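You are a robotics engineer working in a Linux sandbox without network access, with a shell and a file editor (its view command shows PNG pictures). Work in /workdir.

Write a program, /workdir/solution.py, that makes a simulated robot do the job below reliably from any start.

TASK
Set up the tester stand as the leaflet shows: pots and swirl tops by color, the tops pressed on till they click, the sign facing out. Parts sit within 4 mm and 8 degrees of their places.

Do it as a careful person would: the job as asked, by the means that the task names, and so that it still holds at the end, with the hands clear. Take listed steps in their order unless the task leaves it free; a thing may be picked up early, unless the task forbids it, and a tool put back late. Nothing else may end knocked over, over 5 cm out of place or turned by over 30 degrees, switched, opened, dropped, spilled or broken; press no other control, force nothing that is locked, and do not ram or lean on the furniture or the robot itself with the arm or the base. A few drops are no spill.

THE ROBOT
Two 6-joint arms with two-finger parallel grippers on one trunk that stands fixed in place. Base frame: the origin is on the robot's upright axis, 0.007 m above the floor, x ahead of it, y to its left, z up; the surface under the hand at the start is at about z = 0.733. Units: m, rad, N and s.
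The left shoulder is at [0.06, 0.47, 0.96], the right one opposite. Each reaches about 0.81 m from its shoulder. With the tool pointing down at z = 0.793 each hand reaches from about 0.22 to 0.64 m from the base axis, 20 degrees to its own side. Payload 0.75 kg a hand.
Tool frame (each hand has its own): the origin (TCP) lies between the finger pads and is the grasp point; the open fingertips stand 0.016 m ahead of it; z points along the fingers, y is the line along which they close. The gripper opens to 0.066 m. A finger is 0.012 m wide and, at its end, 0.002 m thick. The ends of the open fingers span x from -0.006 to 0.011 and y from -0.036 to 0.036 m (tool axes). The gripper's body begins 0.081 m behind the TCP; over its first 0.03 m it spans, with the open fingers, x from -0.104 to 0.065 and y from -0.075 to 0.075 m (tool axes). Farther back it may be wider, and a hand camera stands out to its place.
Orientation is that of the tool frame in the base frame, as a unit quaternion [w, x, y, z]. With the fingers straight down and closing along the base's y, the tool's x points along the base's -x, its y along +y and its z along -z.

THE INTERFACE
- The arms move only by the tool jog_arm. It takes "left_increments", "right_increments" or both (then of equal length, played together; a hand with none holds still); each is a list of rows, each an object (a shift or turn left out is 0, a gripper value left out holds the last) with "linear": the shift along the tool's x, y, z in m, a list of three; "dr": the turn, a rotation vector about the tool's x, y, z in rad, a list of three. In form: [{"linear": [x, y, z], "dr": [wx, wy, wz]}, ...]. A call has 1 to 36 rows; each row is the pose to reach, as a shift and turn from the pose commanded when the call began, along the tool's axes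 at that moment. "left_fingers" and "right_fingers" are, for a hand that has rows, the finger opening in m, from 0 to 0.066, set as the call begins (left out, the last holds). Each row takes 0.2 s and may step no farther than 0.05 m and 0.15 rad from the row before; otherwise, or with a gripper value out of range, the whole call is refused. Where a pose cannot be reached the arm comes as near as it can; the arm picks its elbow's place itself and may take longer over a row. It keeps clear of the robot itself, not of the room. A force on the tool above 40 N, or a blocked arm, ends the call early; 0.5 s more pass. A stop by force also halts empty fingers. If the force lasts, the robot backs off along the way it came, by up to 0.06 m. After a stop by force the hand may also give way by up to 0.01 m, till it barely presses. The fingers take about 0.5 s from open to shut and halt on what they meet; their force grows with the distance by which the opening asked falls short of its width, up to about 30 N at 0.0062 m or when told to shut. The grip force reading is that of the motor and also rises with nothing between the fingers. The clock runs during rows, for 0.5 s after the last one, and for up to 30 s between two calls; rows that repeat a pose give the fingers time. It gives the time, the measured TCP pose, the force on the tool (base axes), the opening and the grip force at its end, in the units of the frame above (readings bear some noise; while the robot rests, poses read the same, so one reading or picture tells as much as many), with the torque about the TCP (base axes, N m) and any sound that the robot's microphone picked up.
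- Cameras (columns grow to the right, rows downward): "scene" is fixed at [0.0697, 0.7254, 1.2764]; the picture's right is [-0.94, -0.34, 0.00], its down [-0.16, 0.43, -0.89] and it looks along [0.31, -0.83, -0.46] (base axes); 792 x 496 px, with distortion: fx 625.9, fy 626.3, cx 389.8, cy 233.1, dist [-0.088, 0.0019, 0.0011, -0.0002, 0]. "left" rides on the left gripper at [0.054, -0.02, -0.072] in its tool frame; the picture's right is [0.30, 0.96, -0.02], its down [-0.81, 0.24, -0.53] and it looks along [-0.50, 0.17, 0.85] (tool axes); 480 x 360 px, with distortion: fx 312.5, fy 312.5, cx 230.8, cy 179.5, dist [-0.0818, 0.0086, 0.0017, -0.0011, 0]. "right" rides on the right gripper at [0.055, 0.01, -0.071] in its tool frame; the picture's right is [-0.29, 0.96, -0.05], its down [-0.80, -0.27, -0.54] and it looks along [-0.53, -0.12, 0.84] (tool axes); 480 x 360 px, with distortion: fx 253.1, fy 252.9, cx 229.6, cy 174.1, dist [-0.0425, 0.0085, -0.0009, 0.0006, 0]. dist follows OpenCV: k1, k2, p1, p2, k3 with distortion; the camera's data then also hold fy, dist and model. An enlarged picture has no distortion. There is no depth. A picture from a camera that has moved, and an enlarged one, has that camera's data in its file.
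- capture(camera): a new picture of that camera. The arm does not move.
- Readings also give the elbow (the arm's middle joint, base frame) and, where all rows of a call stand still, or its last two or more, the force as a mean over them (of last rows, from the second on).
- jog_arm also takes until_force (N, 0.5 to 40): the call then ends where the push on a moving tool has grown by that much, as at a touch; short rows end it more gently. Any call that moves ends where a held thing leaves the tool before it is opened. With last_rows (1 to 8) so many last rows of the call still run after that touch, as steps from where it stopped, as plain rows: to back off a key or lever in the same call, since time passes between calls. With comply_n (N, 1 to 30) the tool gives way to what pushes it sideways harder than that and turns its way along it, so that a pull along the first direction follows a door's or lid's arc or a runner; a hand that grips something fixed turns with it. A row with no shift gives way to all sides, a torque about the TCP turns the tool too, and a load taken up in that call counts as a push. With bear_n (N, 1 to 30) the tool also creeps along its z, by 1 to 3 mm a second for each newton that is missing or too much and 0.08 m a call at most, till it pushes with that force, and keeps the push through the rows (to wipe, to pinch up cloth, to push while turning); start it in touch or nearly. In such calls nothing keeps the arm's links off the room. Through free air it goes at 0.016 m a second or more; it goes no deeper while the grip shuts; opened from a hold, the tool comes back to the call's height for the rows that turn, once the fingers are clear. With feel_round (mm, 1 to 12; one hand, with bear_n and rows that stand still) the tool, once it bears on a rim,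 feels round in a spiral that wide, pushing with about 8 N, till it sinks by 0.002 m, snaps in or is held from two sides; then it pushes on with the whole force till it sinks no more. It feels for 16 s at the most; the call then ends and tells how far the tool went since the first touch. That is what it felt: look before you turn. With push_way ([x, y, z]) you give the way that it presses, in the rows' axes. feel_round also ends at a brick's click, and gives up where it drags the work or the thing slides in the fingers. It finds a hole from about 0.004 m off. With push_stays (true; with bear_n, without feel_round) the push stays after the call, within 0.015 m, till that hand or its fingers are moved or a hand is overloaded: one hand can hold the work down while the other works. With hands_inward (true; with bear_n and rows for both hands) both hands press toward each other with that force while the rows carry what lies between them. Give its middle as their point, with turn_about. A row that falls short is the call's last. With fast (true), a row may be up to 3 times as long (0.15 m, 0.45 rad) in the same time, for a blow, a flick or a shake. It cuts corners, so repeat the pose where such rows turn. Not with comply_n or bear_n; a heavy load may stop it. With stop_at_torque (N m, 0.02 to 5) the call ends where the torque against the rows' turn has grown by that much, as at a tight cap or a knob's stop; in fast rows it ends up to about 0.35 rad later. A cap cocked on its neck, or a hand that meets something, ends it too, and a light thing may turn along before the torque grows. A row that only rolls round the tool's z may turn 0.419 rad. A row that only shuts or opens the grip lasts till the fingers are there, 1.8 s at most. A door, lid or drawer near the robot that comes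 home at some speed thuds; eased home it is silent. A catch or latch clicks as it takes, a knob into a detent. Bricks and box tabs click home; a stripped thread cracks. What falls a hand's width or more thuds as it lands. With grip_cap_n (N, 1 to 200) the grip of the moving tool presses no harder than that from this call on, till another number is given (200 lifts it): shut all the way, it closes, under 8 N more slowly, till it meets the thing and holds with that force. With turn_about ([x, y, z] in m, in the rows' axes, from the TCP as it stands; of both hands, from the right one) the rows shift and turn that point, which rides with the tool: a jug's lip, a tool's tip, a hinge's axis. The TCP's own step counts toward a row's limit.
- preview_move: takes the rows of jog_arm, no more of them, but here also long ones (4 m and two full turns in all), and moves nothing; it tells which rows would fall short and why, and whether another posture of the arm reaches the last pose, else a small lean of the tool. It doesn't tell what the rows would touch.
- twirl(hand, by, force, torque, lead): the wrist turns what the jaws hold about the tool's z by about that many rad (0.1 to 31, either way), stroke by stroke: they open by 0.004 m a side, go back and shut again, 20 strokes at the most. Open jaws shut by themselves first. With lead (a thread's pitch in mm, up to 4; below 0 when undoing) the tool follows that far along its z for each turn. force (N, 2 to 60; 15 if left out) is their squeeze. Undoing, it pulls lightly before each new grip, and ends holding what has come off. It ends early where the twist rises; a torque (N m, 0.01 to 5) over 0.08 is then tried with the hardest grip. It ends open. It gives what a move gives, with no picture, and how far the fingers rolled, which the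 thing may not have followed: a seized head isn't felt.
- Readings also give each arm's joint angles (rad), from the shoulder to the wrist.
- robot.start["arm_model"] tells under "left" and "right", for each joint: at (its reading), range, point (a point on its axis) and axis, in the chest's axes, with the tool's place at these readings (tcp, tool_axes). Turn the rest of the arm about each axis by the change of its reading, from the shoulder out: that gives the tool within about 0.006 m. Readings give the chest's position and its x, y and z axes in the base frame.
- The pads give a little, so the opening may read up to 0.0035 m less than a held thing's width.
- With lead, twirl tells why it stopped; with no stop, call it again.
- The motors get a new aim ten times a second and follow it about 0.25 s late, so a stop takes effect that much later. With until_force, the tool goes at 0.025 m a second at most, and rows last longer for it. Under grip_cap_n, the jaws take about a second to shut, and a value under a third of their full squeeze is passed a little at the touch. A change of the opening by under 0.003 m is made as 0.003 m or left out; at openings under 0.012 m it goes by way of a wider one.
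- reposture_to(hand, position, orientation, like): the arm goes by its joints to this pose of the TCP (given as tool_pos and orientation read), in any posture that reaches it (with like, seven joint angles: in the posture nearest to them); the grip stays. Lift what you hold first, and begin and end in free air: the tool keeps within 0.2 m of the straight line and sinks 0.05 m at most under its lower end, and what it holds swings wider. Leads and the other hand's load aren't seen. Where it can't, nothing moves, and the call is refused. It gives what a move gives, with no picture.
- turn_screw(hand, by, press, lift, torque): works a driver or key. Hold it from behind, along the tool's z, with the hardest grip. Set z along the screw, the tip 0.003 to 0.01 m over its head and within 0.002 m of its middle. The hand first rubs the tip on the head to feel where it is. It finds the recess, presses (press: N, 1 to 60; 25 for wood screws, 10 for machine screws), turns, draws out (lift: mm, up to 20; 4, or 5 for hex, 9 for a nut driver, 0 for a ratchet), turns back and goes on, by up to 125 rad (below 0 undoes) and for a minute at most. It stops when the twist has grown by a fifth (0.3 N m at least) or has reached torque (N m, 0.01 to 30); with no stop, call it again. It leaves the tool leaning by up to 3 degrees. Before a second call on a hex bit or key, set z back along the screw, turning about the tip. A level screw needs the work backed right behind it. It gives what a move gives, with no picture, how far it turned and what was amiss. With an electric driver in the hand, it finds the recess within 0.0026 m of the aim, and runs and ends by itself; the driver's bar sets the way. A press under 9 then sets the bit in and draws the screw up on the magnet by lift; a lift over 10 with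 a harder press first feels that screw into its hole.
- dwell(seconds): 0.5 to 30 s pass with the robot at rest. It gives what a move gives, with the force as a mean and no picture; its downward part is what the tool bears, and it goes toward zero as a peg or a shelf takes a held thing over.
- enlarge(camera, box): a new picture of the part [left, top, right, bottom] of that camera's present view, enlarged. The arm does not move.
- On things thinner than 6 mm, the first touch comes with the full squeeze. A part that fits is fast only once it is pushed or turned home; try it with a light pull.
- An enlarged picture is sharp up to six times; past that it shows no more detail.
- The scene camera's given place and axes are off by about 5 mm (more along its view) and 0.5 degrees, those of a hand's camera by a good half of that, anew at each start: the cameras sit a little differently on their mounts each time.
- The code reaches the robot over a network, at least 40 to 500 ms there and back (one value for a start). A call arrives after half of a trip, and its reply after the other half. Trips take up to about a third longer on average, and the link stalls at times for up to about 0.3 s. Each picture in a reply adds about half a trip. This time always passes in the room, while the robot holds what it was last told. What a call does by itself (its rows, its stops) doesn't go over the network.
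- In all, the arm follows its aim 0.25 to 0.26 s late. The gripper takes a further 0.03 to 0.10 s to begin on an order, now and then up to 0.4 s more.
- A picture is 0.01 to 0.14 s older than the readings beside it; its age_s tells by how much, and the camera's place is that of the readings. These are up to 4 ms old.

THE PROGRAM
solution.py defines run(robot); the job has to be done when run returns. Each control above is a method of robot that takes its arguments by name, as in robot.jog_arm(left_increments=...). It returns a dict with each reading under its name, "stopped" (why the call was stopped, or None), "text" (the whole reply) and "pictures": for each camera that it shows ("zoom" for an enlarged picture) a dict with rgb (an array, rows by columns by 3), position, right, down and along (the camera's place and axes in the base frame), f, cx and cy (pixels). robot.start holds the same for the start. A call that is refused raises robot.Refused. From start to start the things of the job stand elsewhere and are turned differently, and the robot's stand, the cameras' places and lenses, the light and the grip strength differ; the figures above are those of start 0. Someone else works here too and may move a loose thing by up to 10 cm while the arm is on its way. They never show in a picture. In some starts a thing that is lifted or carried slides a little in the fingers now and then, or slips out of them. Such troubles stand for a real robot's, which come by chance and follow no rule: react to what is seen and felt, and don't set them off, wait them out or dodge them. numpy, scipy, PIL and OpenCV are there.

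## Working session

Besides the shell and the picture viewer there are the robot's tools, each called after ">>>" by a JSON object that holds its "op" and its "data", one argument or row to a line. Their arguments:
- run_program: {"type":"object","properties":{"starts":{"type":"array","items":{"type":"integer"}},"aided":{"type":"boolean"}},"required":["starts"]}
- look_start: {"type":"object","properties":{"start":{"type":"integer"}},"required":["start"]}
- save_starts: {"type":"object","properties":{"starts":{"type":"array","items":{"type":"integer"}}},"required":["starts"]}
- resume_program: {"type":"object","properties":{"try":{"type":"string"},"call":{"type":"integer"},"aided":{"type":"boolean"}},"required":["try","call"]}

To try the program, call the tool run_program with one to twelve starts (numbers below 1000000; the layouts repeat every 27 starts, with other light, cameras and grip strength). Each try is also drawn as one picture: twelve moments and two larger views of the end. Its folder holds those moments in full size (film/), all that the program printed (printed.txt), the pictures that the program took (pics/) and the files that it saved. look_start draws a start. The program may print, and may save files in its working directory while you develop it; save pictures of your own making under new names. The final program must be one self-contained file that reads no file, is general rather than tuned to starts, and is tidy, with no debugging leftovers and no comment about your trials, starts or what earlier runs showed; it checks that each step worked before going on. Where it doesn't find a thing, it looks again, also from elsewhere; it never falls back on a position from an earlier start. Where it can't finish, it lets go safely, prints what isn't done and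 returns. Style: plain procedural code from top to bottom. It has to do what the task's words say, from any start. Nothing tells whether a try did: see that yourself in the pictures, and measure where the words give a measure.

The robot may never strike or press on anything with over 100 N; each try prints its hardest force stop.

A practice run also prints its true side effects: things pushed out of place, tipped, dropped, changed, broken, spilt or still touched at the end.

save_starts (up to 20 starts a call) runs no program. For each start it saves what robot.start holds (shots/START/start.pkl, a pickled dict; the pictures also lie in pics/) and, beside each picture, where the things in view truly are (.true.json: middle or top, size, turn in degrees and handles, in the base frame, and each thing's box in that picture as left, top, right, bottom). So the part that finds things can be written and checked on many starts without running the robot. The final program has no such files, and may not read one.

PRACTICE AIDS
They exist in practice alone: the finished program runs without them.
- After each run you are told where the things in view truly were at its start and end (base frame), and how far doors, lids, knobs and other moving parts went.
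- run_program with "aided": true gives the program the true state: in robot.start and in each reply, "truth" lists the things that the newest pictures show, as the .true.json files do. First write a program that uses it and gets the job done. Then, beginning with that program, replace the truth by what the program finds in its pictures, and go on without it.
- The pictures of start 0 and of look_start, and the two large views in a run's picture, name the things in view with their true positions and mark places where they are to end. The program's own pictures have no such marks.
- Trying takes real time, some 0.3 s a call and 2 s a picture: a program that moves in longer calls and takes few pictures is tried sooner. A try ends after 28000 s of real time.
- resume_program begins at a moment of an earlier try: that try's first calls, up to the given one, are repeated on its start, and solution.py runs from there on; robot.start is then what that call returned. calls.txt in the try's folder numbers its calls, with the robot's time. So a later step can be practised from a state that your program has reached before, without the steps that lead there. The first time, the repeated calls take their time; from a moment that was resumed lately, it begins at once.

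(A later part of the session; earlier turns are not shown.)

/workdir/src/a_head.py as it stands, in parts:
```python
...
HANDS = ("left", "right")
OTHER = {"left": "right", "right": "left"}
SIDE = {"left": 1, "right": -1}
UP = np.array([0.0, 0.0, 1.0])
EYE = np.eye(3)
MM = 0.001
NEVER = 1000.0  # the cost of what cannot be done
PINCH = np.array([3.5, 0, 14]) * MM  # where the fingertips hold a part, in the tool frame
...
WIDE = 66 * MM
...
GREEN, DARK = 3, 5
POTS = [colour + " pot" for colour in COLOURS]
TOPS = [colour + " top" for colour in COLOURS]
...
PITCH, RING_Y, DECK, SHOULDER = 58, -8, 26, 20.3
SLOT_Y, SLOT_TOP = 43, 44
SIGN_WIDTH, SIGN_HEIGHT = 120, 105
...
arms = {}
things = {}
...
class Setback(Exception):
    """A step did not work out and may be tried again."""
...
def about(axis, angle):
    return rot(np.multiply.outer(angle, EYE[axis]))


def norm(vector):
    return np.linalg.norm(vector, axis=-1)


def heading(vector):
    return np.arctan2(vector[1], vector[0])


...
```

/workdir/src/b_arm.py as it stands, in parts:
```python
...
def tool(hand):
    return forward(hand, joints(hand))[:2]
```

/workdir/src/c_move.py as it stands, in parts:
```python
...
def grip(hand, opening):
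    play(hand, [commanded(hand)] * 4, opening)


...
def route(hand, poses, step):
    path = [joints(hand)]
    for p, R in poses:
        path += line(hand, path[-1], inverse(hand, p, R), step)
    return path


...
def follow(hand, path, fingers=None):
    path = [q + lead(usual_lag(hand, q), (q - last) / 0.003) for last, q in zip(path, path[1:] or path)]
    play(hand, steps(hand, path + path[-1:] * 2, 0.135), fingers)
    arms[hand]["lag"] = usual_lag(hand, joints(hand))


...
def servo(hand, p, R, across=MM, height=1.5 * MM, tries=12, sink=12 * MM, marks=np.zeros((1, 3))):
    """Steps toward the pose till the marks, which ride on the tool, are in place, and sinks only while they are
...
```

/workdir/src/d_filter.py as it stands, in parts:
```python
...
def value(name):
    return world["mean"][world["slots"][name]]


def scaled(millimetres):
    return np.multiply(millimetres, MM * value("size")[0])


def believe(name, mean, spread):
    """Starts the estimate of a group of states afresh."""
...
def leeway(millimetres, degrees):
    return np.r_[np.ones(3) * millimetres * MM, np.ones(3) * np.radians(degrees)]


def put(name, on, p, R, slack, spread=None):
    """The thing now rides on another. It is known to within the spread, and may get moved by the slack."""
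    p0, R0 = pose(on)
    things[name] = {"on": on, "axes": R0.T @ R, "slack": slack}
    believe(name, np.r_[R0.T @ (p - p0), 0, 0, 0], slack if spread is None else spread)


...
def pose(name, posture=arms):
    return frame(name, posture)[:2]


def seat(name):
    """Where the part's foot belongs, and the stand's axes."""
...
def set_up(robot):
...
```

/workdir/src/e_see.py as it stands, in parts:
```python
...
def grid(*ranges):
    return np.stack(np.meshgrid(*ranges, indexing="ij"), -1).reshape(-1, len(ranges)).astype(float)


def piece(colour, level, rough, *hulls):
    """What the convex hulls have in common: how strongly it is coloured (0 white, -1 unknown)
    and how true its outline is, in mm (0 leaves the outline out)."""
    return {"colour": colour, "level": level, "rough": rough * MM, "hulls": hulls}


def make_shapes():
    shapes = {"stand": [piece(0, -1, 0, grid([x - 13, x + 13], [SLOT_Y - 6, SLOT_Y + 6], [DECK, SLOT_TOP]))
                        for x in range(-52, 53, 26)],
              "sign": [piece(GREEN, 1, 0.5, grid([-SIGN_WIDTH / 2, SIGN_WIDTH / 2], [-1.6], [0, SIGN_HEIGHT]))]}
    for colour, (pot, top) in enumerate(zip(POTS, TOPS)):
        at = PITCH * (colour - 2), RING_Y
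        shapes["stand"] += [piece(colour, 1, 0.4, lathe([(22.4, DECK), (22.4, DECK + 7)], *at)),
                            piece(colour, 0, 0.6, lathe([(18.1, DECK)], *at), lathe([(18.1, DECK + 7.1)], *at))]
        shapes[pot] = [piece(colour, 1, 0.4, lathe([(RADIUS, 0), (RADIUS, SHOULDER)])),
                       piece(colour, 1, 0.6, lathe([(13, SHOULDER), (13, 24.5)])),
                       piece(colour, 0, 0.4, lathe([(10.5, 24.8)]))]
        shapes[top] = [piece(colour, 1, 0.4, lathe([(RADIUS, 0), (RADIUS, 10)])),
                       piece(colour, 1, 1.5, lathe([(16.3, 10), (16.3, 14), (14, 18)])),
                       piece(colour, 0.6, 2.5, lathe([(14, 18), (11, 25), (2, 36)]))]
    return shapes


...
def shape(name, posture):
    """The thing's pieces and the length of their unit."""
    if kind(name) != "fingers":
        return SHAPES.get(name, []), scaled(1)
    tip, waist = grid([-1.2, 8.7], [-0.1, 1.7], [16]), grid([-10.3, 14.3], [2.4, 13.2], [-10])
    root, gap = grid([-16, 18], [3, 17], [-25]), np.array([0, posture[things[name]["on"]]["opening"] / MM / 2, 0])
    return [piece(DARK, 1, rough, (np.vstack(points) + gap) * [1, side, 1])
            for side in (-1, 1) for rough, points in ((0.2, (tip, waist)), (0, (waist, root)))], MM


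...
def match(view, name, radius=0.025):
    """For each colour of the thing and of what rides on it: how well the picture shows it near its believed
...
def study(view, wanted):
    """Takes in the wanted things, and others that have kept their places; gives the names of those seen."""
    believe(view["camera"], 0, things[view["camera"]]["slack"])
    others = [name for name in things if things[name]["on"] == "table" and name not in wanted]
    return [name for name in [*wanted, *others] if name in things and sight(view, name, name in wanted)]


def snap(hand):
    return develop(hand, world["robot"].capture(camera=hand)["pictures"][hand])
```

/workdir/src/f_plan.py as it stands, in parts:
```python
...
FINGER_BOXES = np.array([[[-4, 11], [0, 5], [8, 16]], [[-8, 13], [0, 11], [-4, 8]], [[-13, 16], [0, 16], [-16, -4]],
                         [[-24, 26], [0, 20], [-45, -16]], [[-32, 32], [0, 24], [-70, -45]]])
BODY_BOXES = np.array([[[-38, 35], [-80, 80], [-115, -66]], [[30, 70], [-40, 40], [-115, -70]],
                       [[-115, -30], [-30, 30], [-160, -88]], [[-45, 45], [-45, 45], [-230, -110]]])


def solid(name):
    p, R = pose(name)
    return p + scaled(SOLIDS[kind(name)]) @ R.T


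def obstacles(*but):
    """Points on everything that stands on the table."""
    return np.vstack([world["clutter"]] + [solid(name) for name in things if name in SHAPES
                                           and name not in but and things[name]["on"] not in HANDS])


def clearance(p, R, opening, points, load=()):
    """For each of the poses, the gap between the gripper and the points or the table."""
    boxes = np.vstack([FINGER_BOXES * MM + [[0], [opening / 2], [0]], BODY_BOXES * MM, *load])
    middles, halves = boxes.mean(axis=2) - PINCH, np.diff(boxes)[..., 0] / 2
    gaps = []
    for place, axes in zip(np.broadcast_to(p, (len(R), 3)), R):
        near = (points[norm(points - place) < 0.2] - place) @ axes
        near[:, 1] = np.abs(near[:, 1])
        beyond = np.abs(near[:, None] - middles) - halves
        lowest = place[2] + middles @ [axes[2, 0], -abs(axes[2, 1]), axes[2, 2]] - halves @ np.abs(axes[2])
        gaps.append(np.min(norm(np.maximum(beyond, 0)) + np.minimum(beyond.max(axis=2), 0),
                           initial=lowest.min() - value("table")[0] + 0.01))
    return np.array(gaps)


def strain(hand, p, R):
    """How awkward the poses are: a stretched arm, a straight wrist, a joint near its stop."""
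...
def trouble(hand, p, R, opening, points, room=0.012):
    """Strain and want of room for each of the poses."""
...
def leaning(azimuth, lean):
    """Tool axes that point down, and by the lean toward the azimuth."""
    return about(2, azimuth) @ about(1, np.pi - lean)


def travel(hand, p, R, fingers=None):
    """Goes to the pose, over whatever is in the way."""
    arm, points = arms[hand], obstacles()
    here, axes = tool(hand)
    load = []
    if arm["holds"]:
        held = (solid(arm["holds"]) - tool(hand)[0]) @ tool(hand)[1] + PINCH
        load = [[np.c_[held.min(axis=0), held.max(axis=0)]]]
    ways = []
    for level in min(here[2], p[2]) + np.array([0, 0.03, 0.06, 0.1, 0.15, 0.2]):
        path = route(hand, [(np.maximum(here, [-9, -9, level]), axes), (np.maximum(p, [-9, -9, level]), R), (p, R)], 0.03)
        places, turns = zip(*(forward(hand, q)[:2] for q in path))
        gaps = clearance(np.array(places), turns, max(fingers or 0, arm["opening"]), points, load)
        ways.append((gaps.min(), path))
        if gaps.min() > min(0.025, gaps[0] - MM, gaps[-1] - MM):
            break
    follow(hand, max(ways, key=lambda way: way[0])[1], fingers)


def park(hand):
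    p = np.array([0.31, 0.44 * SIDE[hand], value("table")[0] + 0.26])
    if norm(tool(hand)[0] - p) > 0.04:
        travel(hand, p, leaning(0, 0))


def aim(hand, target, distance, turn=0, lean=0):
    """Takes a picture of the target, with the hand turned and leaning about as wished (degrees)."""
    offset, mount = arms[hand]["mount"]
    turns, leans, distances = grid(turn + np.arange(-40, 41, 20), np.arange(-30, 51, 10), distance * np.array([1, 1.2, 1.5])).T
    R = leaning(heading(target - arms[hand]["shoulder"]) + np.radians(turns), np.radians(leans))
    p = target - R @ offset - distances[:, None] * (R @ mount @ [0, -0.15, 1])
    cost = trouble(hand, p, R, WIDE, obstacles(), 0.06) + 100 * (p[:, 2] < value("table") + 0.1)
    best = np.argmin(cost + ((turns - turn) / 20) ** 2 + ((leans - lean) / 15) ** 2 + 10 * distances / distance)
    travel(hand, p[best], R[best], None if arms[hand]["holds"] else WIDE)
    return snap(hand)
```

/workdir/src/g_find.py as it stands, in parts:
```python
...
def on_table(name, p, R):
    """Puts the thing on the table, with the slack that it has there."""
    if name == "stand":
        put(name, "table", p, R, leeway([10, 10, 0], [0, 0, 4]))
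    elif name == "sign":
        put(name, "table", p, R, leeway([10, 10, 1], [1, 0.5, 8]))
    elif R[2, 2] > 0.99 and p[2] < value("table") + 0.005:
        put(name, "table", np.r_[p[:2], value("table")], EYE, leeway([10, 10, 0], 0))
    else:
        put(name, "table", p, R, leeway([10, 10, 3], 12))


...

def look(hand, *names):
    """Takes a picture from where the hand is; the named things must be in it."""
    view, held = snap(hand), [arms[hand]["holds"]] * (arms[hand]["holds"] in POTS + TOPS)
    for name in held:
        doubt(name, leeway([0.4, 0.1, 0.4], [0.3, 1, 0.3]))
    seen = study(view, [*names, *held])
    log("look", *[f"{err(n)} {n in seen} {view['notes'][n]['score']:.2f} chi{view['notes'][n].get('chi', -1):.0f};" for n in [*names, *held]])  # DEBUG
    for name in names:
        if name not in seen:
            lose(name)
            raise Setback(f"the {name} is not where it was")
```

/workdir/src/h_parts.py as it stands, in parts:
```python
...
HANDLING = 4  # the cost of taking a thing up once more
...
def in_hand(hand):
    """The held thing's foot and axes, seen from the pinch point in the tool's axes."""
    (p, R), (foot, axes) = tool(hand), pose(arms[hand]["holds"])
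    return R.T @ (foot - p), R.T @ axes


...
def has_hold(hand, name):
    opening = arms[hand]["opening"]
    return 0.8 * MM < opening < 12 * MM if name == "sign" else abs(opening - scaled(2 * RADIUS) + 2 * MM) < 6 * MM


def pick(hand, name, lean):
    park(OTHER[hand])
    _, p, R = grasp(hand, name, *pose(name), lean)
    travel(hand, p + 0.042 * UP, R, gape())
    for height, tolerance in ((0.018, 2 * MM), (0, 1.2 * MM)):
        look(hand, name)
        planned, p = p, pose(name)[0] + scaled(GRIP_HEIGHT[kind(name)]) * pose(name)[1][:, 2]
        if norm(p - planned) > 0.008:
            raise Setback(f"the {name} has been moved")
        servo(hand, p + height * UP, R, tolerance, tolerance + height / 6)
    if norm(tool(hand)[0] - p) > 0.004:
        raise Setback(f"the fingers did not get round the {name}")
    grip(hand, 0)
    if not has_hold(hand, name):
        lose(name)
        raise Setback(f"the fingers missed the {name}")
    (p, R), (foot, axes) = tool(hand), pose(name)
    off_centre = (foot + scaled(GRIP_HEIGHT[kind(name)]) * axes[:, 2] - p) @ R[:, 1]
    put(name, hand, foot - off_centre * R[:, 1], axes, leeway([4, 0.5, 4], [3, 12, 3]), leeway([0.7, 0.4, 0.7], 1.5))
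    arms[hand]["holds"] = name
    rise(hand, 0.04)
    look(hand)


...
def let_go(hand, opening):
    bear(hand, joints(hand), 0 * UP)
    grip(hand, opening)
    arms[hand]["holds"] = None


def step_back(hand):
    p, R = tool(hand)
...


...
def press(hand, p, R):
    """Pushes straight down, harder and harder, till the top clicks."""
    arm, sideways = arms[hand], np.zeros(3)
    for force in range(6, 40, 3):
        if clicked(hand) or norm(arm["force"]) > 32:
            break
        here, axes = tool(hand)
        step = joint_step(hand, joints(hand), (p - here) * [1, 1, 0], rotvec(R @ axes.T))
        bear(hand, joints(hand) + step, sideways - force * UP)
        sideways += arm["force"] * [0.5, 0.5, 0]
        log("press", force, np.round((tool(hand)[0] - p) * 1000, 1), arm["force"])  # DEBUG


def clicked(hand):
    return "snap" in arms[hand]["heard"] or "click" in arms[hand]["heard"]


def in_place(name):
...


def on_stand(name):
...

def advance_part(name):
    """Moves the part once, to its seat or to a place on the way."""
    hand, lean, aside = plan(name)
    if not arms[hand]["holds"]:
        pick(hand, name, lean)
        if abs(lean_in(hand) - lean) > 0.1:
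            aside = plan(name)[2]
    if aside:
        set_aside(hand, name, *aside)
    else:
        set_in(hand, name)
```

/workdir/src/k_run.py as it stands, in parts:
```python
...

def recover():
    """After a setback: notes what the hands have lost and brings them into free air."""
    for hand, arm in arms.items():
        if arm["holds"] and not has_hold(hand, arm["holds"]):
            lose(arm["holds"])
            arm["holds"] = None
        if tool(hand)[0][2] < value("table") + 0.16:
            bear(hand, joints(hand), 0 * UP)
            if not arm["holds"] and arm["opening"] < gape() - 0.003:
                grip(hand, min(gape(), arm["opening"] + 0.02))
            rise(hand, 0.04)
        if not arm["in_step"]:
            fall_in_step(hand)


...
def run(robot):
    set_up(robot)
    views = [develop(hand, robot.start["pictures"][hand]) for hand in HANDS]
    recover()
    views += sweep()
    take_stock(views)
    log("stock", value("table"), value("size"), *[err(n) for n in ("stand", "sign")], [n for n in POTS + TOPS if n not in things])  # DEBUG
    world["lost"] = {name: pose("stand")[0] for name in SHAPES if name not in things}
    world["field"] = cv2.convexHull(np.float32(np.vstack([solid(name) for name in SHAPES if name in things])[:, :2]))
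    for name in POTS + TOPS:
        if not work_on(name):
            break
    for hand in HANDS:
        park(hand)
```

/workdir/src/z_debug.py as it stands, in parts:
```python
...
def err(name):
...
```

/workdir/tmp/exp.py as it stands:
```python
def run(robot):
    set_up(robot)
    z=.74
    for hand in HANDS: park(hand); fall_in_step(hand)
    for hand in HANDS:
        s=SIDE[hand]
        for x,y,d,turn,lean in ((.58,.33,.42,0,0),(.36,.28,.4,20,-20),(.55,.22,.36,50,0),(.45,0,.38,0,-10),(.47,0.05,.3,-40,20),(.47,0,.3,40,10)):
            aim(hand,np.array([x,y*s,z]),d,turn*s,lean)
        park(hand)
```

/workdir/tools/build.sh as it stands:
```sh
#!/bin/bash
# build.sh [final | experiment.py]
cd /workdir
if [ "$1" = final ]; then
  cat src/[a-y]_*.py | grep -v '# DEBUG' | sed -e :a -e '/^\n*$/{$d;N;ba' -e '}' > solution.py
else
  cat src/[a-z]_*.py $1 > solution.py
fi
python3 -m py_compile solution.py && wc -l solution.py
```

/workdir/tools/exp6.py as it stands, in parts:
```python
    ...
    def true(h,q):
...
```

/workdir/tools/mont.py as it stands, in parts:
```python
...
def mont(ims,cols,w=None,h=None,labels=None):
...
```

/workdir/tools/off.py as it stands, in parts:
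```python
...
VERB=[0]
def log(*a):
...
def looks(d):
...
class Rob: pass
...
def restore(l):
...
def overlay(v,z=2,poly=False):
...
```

View /workdir/tmp/m.png

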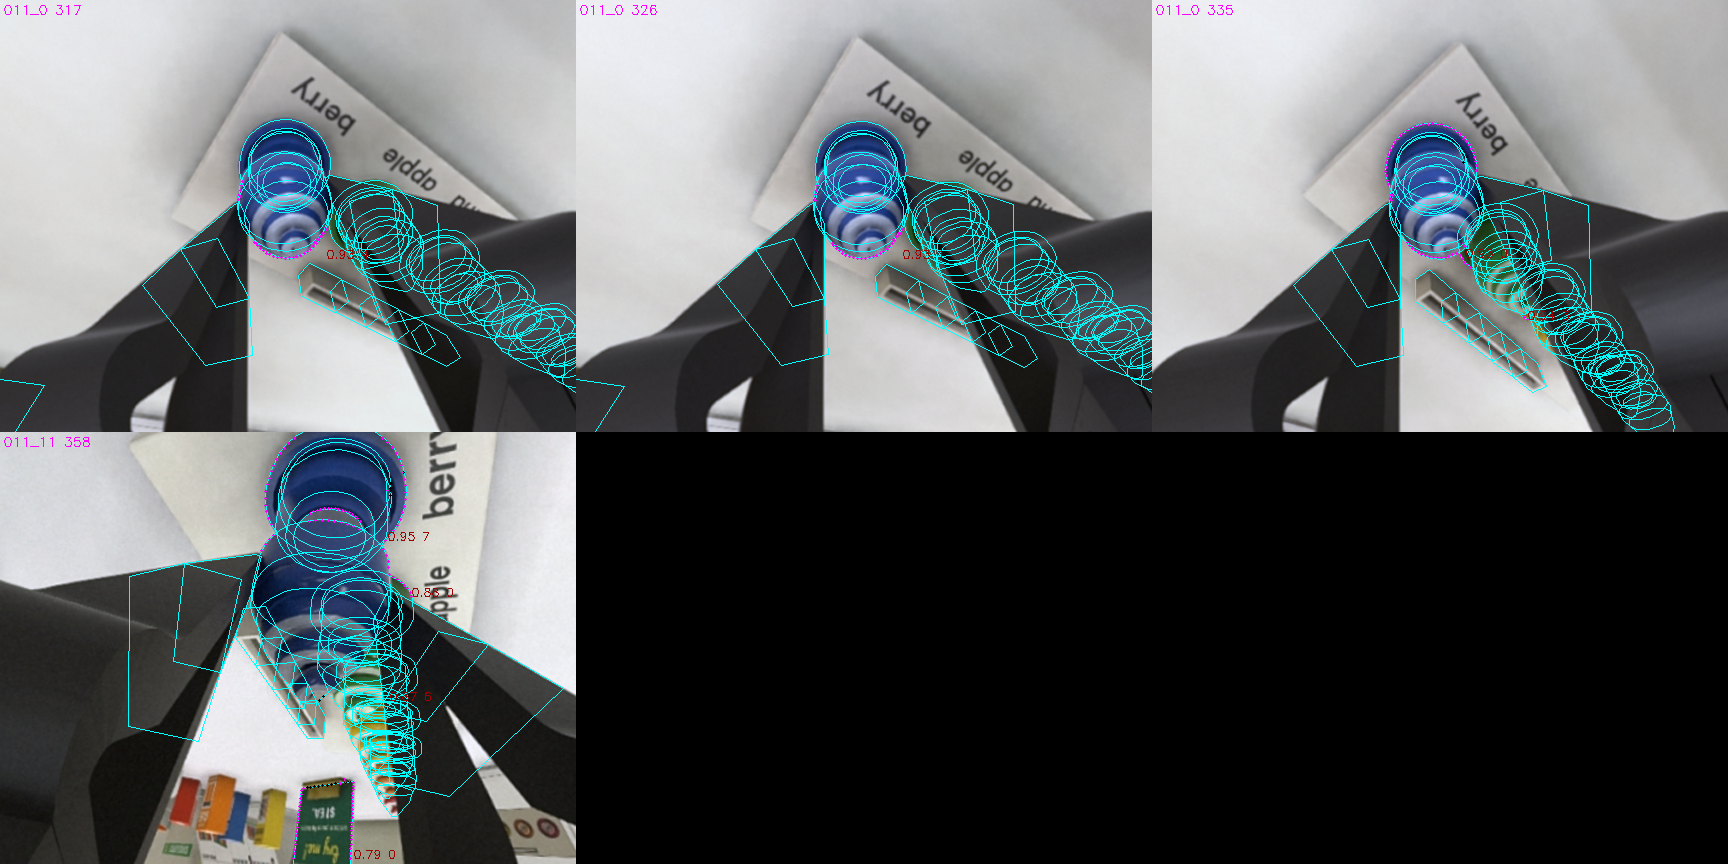

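```bash
cd /workdir && cat > tmp/q.py <<'E'
exec(open('/workdir/tools/off.py').read())
L={l['call']:l for l in looks('runs/011_start0')}
v=restore(L[317]); print(match(v,'stand')[0],match(v,'stand')[2]*1e6)
ims=[]
for d,c in (('0',317),('11',358),('4',271),('7',260)):
    L={l['call']:l for l in looks('runs/011_start'+d)}
    v=restore(L[c]); im=overlay(v,1,True); im[v['black']]//=2; im[...,2][v['black']]+=80; ims.append(im)
cv2.imwrite('tmp/m.png',mont(ims,2))
E
python3 tmp/q.py; grep -h "press" runs/011_start{0,4,7}/out.txt | cut -c1-70 | head -24
```

```text
[ 0.    -0.     0.152  0.922  0.971  0.   ] [ 567.638 1292.73   138.258   93.634  485.907    0.   ]
[256 #206] press 6 [-0.7 -1.  -0.6] [ 0.   0.2 13.1]
[257 #207] press 9 [-0.7 -0.9 -1.6] [ 2.9  5.8 12.9]
[287 #232] press 6 [-0.  -0.7 -0.7] [-0.7 -0.5 15.1]
[288 #233] press 9 [-0.2 -1.  -0.8] [ 2.   2.2 16.3]
[289 #234] press 12 [-0.3 -1.1 -1.8] [ 0.2  1.2 18.3]
[331 #272] press 6 [-0.9 -1.  -1.6] [ 1.3  1.3 10.4]
[362 #299] press 6 [-0.3 -0.6 -1.3] [-0.6 -2.  15.5]
[429 #345] press 6 [-0.1 -0.1 -0.4] [-0.2 -1.4 16.5]
[430 #346] press 9 [ 0.  -0.3 -0.5] [-0.8  1.5 18.6]
[431 #347] press 12 [-0.1 -0.1 -1.4] [ 1.5 -0.3 21.6]
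[337 #235] press 6 [-0.5  0.5 -1. ] [-2.7  1.6 15.2]
[338 #236] press 9 [-0.6  0.8 -1.7] [ 2.  -0.9 18.2]
[375 #266] press 6 [ 0.3 -0.3  3.7] [ 1.8 -2.5 15.3]
[376 #267] press 9 [-0.6  1.3 -1.9] [ 4.2 -1.4 13. ]
[441 #312] press 6 [-0.2  2.1 -0.5] [ 0.1  0.3 13.5]
[443 #313] press 9 [-0.5  1.8 -1.2] [ 2.6 -5.9 16.1]
[492 #347] press 6 [-0.7 -0.6 -1.5] [ 1.1  1.3 13.9]
[572 #403] press 6 [ 0.  -0.1 -0.6] [-0.6 -0.5 15.2]
[344 #225] press 6 [-1.5 -1.2 -0. ] [ 0.   1.1 12.9]
[346 #226] press 9 [-1.  -1.3 -0.9] [ 3.1  0.3 16.1]
[385 #253] press 6 [ 0.4 -0.2  0.4] [ 1.4  0.4 13.4]
[386 #254] press 9 [ 0.3 -0.2  0.3] [ 1.9  1.4 16.4]
[387 #255] press 12 [ 0.1 -0.2  0. ] [ 0.3  0.3 19.1]
[388 #256] press 15 [ 0.  -0.8 -0.8] [ 0.4  0.7 21.2]
```

View /workdir/tmp/m.png

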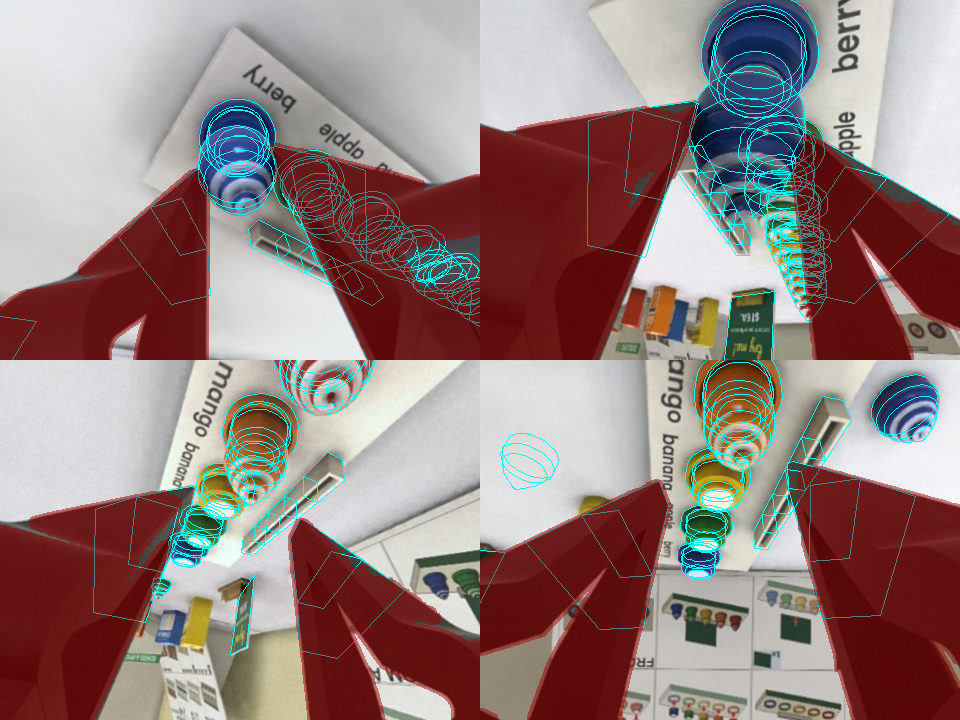

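```bash
cd /workdir && sed -n '/^def run/,$p' runs/008_start0/solution.py | tail -50; tail -30 runs/008_start0/out.txt | cut -c1-200
```

```text
def run(robot):
    s=robot.start; world['robot']=robot
    for h in HANDS: set_up_arm(s,h); log(arms[h]['signs'],arms[h]['zero'].round(4),arms[h]['lengths'])
    def cap(h,p=None):
        r=robot.capture(camera=h)
        if p is not None:
            pic=s['pictures']['scene']; d=p-pic['position']; z=d@pic['along']; u=d@pic['right']/z*pic['f']+pic['cx']; v=d@pic['down']/z*pic['f']+pic['cy']
            robot.enlarge(camera='scene',box=[int(u-80),int(v-55),int(u+80),int(v+55)])
        log('   ',[(t['centre'],t['tilt']) for t in r['truth'] if t['name'] in(name,'tester stand')])
    def say(h,tag): log(tag,np.round(tool(h)[0]*1000,1),arms[h]['force'],arms[h]['opening'])
    T={t['name']:t for t in s['truth']}; sc=.95; z0=.733; Z=UP; Rs=about(2,np.radians(-95.8)); D=np.diag([-1,1,-1.])
    def O(h,p,t): sh=arms[h]['shoulder']; return about(2,np.arctan2(p[1]-sh[1],p[0]-sh[0]))@about(1,np.pi-np.radians(t))
    for h,name,k,t in(('left','blue tester pot',2,28),('left','orange tester pot',-1,20),('right','orange swirl top',-1,42),('right','blue swirl top',2,15)):
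        o=OTHER[h]; move(o,[(np.array([.33,.42*SIDE[o],.98]),D)])
        pot='pot' in name; gh=.015 if pot else .0075; log(name)
        p=np.r_[T[name]['centre'][:2],z0+gh*sc]; R=O(h,p,t); p0=p
        move(h,[(p+Z*.1,R),(p+Z*.04,R)],fingers=.05); servo(h,p+Z*.02,R,.002,.004); servo(h,p,R)
        grip(h,0); off=tool(h)[0]-p; off-=R[:,1]*(off@R[:,1]); off=R.T@off; say(h,'shut'); R0=R
        p=np.array([.409,.028,z0])+Rs@np.array([.058*k,-.008,.026+gh+(0 if pot else .02)])*sc; R=O(h,p,t); p=p+R@off; log('seat',p*1000)
        move(h,[(p0+Z*.12,R0),(p+Z*.08,R),(p+Z*.03,R)]); servo(h,p+Z*.011,R); cap(h,p)
        servo(h,p,R,.002,.001,6,.006); say(h,'in')
        if not pot:
            q=joints(h); expect_lag(h)
            for F in(4,8,12,16,20,24,28,32):
                bear(h,q,-Z*F); say(h,'F%d'%F)
                if arms[h]['click']: break
            cap(h,p); bear(h,joints(h),0*Z); say(h,'relax')
        grip(h,.044); move(h,[(p+Z*.08,R)],.015); cap(h)
    name='tester sign'; h='left'; p=np.array([.409,.028,z0])+Rs@np.array([-.02,.043,.036])*sc; R=Rs@about(1,np.pi-.3)
    move('right',[(np.array([.33,-.42,.98]),D)])
    move(h,[(p+Z*.1,R),(p+Z*.04,R)],fingers=.028); servo(h,p+Z*.015,R); servo(h,p,R); grip(h,0); say(h,'slot')
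    servo(h,p+np.array([-.01,.01,0]),R,.002,.002,4); say(h,'drag'); cap(h,p); bear(h,joints(h),0*Z); grip(h,.028); move(h,[(p+Z*.1,R),(np.array([.33,.42,.98]),D)])
    h='right'; Rs=about(2,np.radians(-80))
    p=np.array([.685,-.217,.838-.009]); R=Rs@about(0,np.radians(19))@np.diag([1,-1,-1.]); log(inverse(h,p,R))
    move(h,[(np.array([.6,-.22,.9]),R),(p+Z*.035,R)],fingers=.025); servo(h,p+Z*.02,R); cap(h,p)
    servo(h,p,R); grip(h,0); say(h,'shut'); cap(h,p)
    for d in(.01,.02,.03,.04): servo(h,p+Z*d,R,.003,.003,4); say(h,'up')
    cap(h,p); move(h,[(p+Z*.06-np.array([.1,0,0]),Rs@np.diag([1,-1,-1.]))]); cap(h,p-np.array([.1,0,0]))
[116] F20 [391.  -80.6 786.8] [ 4.1  3.9 17.1] 0.0309
[116] EVENT right {'heard': 'snap'}
[116] F24 [388.1 -82.7 781. ] [ 5.3  5.2 16.7] 0.0309
[117] F28 [387.9 -82.6 780.9] [ 6.3  8.1 18.3] 0.0309
[118] F32 [387.  -83.4 778.9] [ 7.7  9.6 22. ] 0.0312
[118]     [([0.409, 0.028, 0.754], 0), ([0.389, -0.082, 0.794], 2)]
[120] relax [387.4 -83.4 779.7] [-1.3 -1.5 -1. ] 0.0309
[124]     [([0.409, 0.028, 0.754], 0), ([0.39, -0.081, 0.794], 0)]
[134] servo 3 [-0.7 -0.  -0. ] turn [-0.6 -0.6 -0.1]
[137] servo 4 [ 0.   0.2 -1.1] turn [-0.4 -0.6 -0.1]
[138] slot [451.6  42.7 768.3] [-1.5  2.  -0.3] 0.0109
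[142] servo FAILED [-1.2  0.6 -0.8] F [ 7.4 -7.5 -2.7] lag [[-7.0, -27.0, 3.0, -4.0, -6.0, -4.0], [3.0, 4.0, 24.0, 4.0, 4.0, 6.0]]
[142] drag [442.7  52.2 768. ] [ 7.4 -7.5 -2.7] 0.0109
[142]     [([0.4, 0.037, 0.754], 0), ([0.685, -0.217, 0.788], 0)]
[150] [ 0.41418151  1.45439456  0.         -0.07902472  1.36503544 -1.32756998]
[168] servo FAILED [ 3.4  1.4 15.1] F [ 7.5  3.2 -1.8] lag [[-11.0, -15.0, -31.0, -4.0, -12.0, -15.0], [1.0, 21.0, -3.0, 1.0, -5.0, 1.0]]
[168]     [([0.4, 0.037, 0.754], 0), ([0.685, -0.217, 0.788], 0)]
[177] servo 9 [0.8 0.2 1.2] turn [-1.   2.1 -0.2]
[179] shut [ 684.2 -217.2  827.5] [4.5 2.9 4.1] 0.0057
[179]     [([0.4, 0.037, 0.754], 0), ([0.685, -0.217, 0.788], 0)]
[181] servo 2 [-1.9 -1.3 -1.8] turn [-1.1  2.9 -0.4]
[181] up [ 686.9 -215.7  840.8] [-0.8 -0.1  0.9] 0.0018
[184] servo 3 [ 0.1  0.2 -1.6] turn [-1.3  3.  -0.3]
[184] up [ 684.9 -217.2  850.6] [-0.3 -0.4 -1.6] 0.0018
[185] servo 1 [0.6 0.6 0.7] turn [-1.4  3.1 -0.2]
[185] up [ 684.4 -217.6  858.3] [ 0.   0.2 -2.7] 0.0018
[188] servo 3 [1.1 1.  1.9] turn [-1.3  3.4 -0.4]
[188] up [ 683.9 -218.   867.1] [-6.4 -3.3 -0.7] 0.0018
[188]     [([0.4, 0.037, 0.754], 0), ([0.702, -0.215, 0.828], 22)]
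[190]     [([0.4, 0.037, 0.754], 0), ([0.58, -0.221, 0.837], 3)]
```

```bash
cd /workdir
python3 - <<'E'
p='src/e_see.py'; s=open(p).read()
s=s.replace('''              "sign": [piece(GREEN, 1, 0.5, grid([-SIGN_WIDTH / 2, SIGN_WIDTH / 2], [-1.6], [0, SIGN_HEIGHT]))]}''',
'''              "sign": [piece(GREEN, level, rough, grid([-SIGN_WIDTH / 2, SIGN_WIDTH / 2], [y], [0, SIGN_HEIGHT]))
                       for y, level, rough in ((-1.6, 1, 0.5), (1.6, -1, 0))]}''')
s=s.replace('''    root, gap = grid([-16, 18], [3, 17], [-25]), np.array([0, posture[things[name]["on"]]["opening"] / MM / 2, 0])
    return [piece(DARK, 1, rough, (np.vstack(points) + gap) * [1, side, 1])
            for side in (-1, 1) for rough, points in ((0.2, (tip, waist)), (0, (waist, root)))], MM''',
'''    root, base = grid([-16, 18], [3, 17], [-25]), grid([-24, 26], [4, 20], [-48])
    gap = np.array([0, posture[things[name]["on"]]["opening"] / MM / 2, 0])
    return [piece(DARK, level, rough, (np.vstack(ends) + gap) * [1, side, 1]) for side in (-1, 1)
            for level, rough, *ends in ((1, 0.2, tip, waist), (1, 0, waist, root), (-1, 0, root, base))], MM''')
open(p,'w').write(s)

p='src/f_plan.py'; s=open(p).read()
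s=s.replace('''def clearance(p, R, opening, points, load=()):''','''def gripper(p, R):
    """Points on a gripper at this pose."""
    return p + (GRIPPER * MM - PINCH) @ R.T


def in_the_way(hand):
    """The obstacles, the other hand and what that holds."""
    held = arms[OTHER[hand]]["holds"]
    return np.vstack([obstacles(), gripper(*tool(OTHER[hand]))] + ([solid(held)] if held else []))


def clearance(p, R, opening, points, load=()):''')
s=s.replace('''[[-45, 45], [-45, 45], [-230, -110]]])
''','''[[-45, 45], [-45, 45], [-230, -110]]])
GRIPPER = np.vstack([grid(*np.linspace(*box.T, 3).T) for box in (*FINGER_BOXES, *FINGER_BOXES * [[1], [-1], [1]], *BODY_BOXES)])
''')
s=s.replace("arm, points = arms[hand], obstacles()","arm, points = arms[hand], in_the_way(hand)")
s=s.replace("trouble(hand, p, R, WIDE, obstacles(), 0.06)","trouble(hand, p, R, WIDE, in_the_way(hand), 0.06)")
open(p,'w').write(s)
E
cat > src/i_sign.py <<'E'
# ---------------------------------------------------------------- the sign

BITE = 17  # mm by which the fingertips reach down over the sign's top edge
SLIT = 0.032  # the opening that passes the sign
# A hold on the sign: the hand, the place along the top edge in mm, the lean in the sign's plane, the way round.
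HOLDS = list(itertools.product(HANDS, (-42, 0, 42), np.radians([-65, -50, -35, -18, 0, 18, 35, 50, 65]), (0, np.pi)))
TILTS = np.radians([0, 8, 16, 24, 32, 40])  # out of the sign's plane; it lies to the pads once it is lifted


def sign_grasp(hold, foot, axes, tilt=0):
    _, along, lean, way = hold
    return foot + axes @ scaled([along, 0, SIGN_HEIGHT - BITE]), axes @ about(0, tilt) @ about(1, np.pi + lean) @ about(2, way)


def hold_costs(foot, axes, tilt=0):
    """How troublesome each of the holds is with the sign at this pose."""
    costs = []
    for hand in HANDS:
        p, R = map(np.array, zip(*(sign_grasp(hold, foot, axes, tilt) for hold in HOLDS if hold[0] == hand)))
        costs += list(trouble(hand, p, R, SLIT, obstacles("sign"), 0.02) + 0.3 * strain(hand, p + 0.025 * UP, R))
    return np.array(costs) + (tilt / 0.25) ** 2


def meetings():
    """For each two holds: how troublesome it is to pass the sign from one to the other, and the best pose for it."""
    poses = [(np.r_[x, y, value("table") + 0.125], about(2, turn))
             for x, y, turn in grid([0.31, 0.38], [-0.06, 0, 0.06], [-np.pi / 2, np.pi / 2])]
    costs, leftward = np.transpose([hold_costs(*each) for each in poses]), np.array([axes[1, 0] for _, axes in poses])
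    p, R = map(np.array, zip(*(sign_grasp(hold, 2 * UP, EYE) for hold in HOLDS)))
    pairs = np.full((len(HOLDS), len(HOLDS), len(poses)), NEVER)
    for first, (hand, along, _, _) in enumerate(HOLDS):
        apart = SIDE[hand] * np.array([(along - other[1]) * (other[0] != hand) for other in HOLDS])
        for second, gap in zip(np.flatnonzero(apart), clearance(p[apart != 0], R[apart != 0], 0, gripper(p[first], R[first]))):
            if gap > 0.015:
                pairs[first, second] = costs[first] + costs[second] + 0.1 / gap + NEVER * (apart[second] * leftward < 0)
    return pairs.min(axis=2) + HANDLING, [[poses[index] for index in row] for row in pairs.argmin(axis=2)]


def plan_sign():
    """The tilt to take the sign with, and each hold that it is to be in, with the pose to bring it to."""
    holder = things["sign"]["on"]
    takes = np.array([[0 if hold == arms[holder]["hold"] else NEVER for hold in HOLDS]] if holder in HANDS else
                     [hold_costs(*pose("sign"), tilt) for tilt in TILTS])
    to_go = hold_costs(*seat("sign")) + [abs(along) / 100 + lean ** 2 for _, along, lean, _ in HOLDS]
    chains = [[(hold, None)] for hold in HOLDS]
    if (takes + to_go).min() > takes.min() + to_go.min() + HANDLING:
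        passes, poses = meetings()
        for _ in range(3):
            nexts, costs = (passes + to_go).argmin(axis=1), (passes + to_go).min(axis=1)
            chains = [[(HOLDS[now], poses[now][then])] + chains[then] if costs[now] < to_go[now] else chains[now]
                      for now, then in enumerate(nexts)]
            to_go = np.minimum(to_go, costs)
    tilt, first = np.unravel_index(np.argmin(takes + to_go), takes.shape)
    log("plan sign", round(np.degrees(TILTS[tilt])), [(h[0], h[1], round(np.degrees(h[2])), round(h[3])) for h, _ in chains[first]], f"take {takes[tilt, first]:.1f} rest {to_go[first]:.1f}")  # DEBUG
    if takes[tilt, first] + to_go[first] >= NEVER:
        raise Setback("there is no way to bring the sign to its slot")
    return TILTS[tilt], chains[first]


E
cat > tmp/q.py <<'E'
exec(open('/workdir/tools/off.py').read())
import json
VERB[0]=1
def load(s):
    T={}
    for f in glob.glob(f'shots/{s}/pics/*.true.json'):
        for t in json.load(open(f))['things']: T[t['name']]=t
    r=Rob(); r.start=pickle.load(open(f'shots/{s}/start.pkl','rb')); set_up(r)
    st,sg=T['tester stand'],T['tester sign']; believe('table',st['foot_top_z'][0],[.001]); believe('size',st['size'][0]/.3,[.01])
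    on_table('stand',np.r_[st['centre'][:2],value('table')],about(2,np.radians(st['yaw'])))
    on_table('sign',np.r_[sg['centre'][:2],sg['foot_top_z'][0]],about(2,np.radians(sg['yaw'])))
    for n in POTS+TOPS: on_stand(n)
    return st,sg
if __name__=='__main__':
  for s in range(14):
    st,sg=load(s); print(s,st['yaw'],end=' '); t=time.time()
    try: plan_sign()
    except Setback as e: print(e)
  print(time.time()-t)
E
cp tmp/q.py tools/sg.py; python3 tmp/q.py
```

```text
0 -96.0 plan sign 24 [('right', 42, 18, 3)] take 4.2 rest 0.7
1 -111.0 plan sign 16 [('right', 42, 35, 3)] take 2.3 rest 1.0
2 -161.0 plan sign 24 [('right', 42, 18, 3)] take 5.4 rest 1.1
3 17.0 plan sign 32 [('right', 0, -18, 0)] take 8.1 rest 0.7
4 -84.0 plan sign 24 [('right', 42, 18, 0), ('left', -42, -50, 0)] take 4.8 rest 9.8
5 5.0 plan sign 24 [('right', 0, -18, 0)] take 4.4 rest 0.7
6 156.0 plan sign 16 [('right', 0, 18, 3)] take 2.9 rest 0.5
7 7.0 plan sign 32 [('right', 0, -18, 0)] take 7.9 rest 1.5
8 -2.0 plan sign 8 [('right', 42, 35, 0), ('left', -42, -35, 0)] take 1.3 rest 8.3
9 33.0 plan sign 8 [('right', 42, 35, 3), ('left', -42, -35, 3)] take 1.3 rest 8.2
10 -16.0 plan sign 0 [('right', 0, -18, 3)] take 0.5 rest 0.8
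11 136.0 plan sign 8 [('right', 42, 65, 0), ('left', -42, 18, 3)] take 2.2 rest 11.2
12 35.0 plan sign 40 [('right', -42, -18, 0)] take 10.3 rest 0.6
13 174.0 plan sign 8 [('right', 0, 0, 3)] take 0.6 rest 0.1
0.07285284996032715
```

```bash
cd /workdir && cat >> src/i_sign.py <<'E'
def take_sign(hold, tilt):
    """Takes the sign from where it stands, or from the other hand."""
    hand, giver = hold[0], things["sign"]["on"]
    if giver not in HANDS:
        park(OTHER[hand])
        for turn in (-20, 20):
            look(face_sign(hand, *pose("sign"), turn), "sign")
    p, R = sign_grasp(hold, *pose("sign"), tilt)
    travel(hand, p + 0.045 * UP, R, SLIT)
    servo(hand, p + 0.028 * UP, R, 3 * MM, 5 * MM, tries=5)
    servo(hand, p, R, 1.5 * MM, 2 * MM)
    if norm(tool(hand)[0] - p) > 0.005:
        raise Setback("the fingers did not get round the sign")
    grip(hand, 0)
    if not has_hold(hand, "sign"):
        raise Setback("the fingers missed the sign")
    (p, R), (offset, axes), behind = tool(hand), sign_grasp(hold, 0, EYE), pose("sign")[1][:, 1]
    put("sign", hand, p - R @ axes.T @ offset, R @ axes.T, leeway([8, 1, 8], [1, 8, 1]), leeway([5, 0.8, 5], [0.5, 4, 0.5]))
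    arms[hand].update(holds="sign", hold=hold)
    if giver in HANDS:
        let_go(giver, SLIT)
        step_back(giver)
        park(giver)
    else:
        swing = scaled(SIGN_HEIGHT - BITE) * np.sin(tilt) * behind
        follow(hand, route(hand, [(p + 0.012 * UP, R), (p + 0.03 * UP - swing / 2, R), (p + 0.05 * UP - swing, R)], 0.005))
        snap(hand)  # DEBUG


def face_sign(hand, foot, axes, turn=0):
    """Takes a picture of a sign at this pose, from the side of its print as far as the arm can get there."""
    askew = np.degrees(heading(about(2, -heading(foot - arms[hand]["shoulder"])) @ axes[:, 1]))
    return aim(hand, foot + 0.04 * UP, 0.28, turn + (askew - np.clip(askew, -35, 35)) * (abs(askew) < 145), 10)


def gauge_sign(hand):
    """Shows the print to the other hand's camera, which measures how the sign lies in the fingers."""
    other, p = OTHER[hand], np.r_[0.36, 0.1 * SIDE[hand], value("table") + 0.25]
    R = about(2, heading(p - arms[other]["shoulder"]) + 0.35 * SIDE[other] - np.pi / 2) @ about(0, -0.5)
    park(other)
    travel(hand, p, R @ leaning(arms[hand]["hold"][3], 0))
    for turn in (-5, 40):
        (p, R), (foot, axes) = tool(hand), pose("sign")
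        view = aim(other, foot + scaled(SIGN_HEIGHT / 2) * axes[:, 2], 0.24, turn * SIDE[other], 10)
        if not has_hold(hand, "sign"):
            raise Setback("the sign has slipped out of the fingers")
        look(view, "sign")
    park(other)


def holding_sign(hand, foot, axes):
    """The tool pose that holds the sign at this pose."""
    offset, held = in_hand(hand)
    return foot - axes @ held.T @ offset, axes @ held.T


def slot_in(hand):
    depth = scaled(SLOT_TOP - DECK)
    p, R = holding_sign(hand, *seat("sign"))
    travel(hand, p + (depth + 0.018) * UP, R)
    view = face_sign(OTHER[hand], *seat("sign"))
    look(view, "stand")
    log("other", study(view, ["sign"]), err("sign"))  # DEBUG
    snap(hand)  # DEBUG
    (p, R), (offset, held) = holding_sign(hand, *seat("sign")), in_hand(hand)
    corners = offset + np.outer([-0.5, 0.5], scaled(SIGN_WIDTH) * held[:, 0])
    servo(hand, p + (depth + 0.004) * UP, R, marks=corners)
    snap(OTHER[hand]); log(err("sign"), err("stand"))  # DEBUG
    servo(hand, p, R, 2 * MM, tries=7, sink=6 * MM, marks=corners)
    snap(OTHER[hand]); log(err("sign"), err("stand"))  # DEBUG
    if tool(hand)[0][2] > p[2] + depth / 2:
        raise Setback("the sign did not go into its slot")
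    on_stand("sign")
    let_go(hand, SLIT)
    step_back(hand)
    foot, axes = seat("sign")
    hand = max(HANDS, key=lambda each: (foot - arms[each]["shoulder"]) @ axes[:, 1])
    park(OTHER[hand])
    look(face_sign(hand, foot, axes), "stand", "sign")
    if not in_place("sign"):
        on_table("sign", *pose("sign"))
        raise Setback("the sign does not sit right")


def advance_sign():
    tilt, chain = plan_sign()
    for hold, meeting in chain:
        if not arms[hold[0]]["holds"]:
            take_sign(hold, tilt * (hold == chain[0][0]))
        gauge_sign(hold[0])
        if meeting:
            travel(hold[0], *holding_sign(hold[0], *meeting))
        else:
            slot_in(hold[0])


E
python3 - <<'E'
import re
p='src/g_find.py'; s=open(p).read()
s=s.replace('''def look(hand, *names):
    """Takes a picture from where the hand is; the named things must be in it."""
    view, held = snap(hand), [arms[hand]["holds"]] * (arms[hand]["holds"] in POTS + TOPS)
''','''def look(view, *names):
    """Takes in a picture that must show the named things."""
    held = [arm["holds"] for arm in arms.values() if arm["holds"] in POTS + TOPS]
''')
open(p,'w').write(s)
p='src/h_parts.py'; s=open(p).read()
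s=s.replace("look(hand","look(snap(hand)")
s=s.replace('0.8 * MM < opening < 12 * MM','0.8 * MM < opening < 18 * MM')
s=s.replace('''        if clicked(hand) or norm(arm["force"]) > 32:
            break
        here, axes = tool(hand)
''','''        here, axes = tool(hand)
        if clicked(hand) or norm(arm["force"]) > 32 or (force > 12 and here[2] > p[2] + 3 * MM):
            break
''')
open(p,'w').write(s)
p='src/k_run.py'; s=open(p).read()
s=s.replace('''            advance_part(name)
''','''            if name == "sign":
                advance_sign()
            else:
                advance_part(name)
''').replace("for name in POTS + TOPS:\n        if not work_on","for name in JOB:\n        if not work_on")
s=s.replace("def recover","JOB = POTS + TOPS + [\"sign\"]\n\n\ndef recover")
open(p,'w').write(s)
E
echo 'JOB=["sign"]' > tmp/exp.py; tools/build.sh tmp/exp.py; python3 tools/lk.py 3 1.2 011_0:317,326
```

```text
1427 solution.py
011_0 317 stand err[-1.3, -1.4, -0.6] tilt 0.0/0 yaw-0.1 False 0.41 n0 chi-1; blue pot err[-1.5, -1.1, 0.1] tilt 0.3/0 False 0.97 n0 chi-1; blue top err[-1.7, -1.9, -0.8] tilt 1.2/2 True 0.93 n35 chi4;
011_0 326 stand err[-0.9, -1.6, -0.6] tilt 0.0/0 yaw-0.3 False 0.40 n0 chi-1; blue pot err[-1.4, -1.2, 0.1] tilt 0.3/0 False 0.97 n0 chi-1; blue top err[-1.5, -1.0, -0.9] tilt 1.2/3 True 0.93 n32 chi1;
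```

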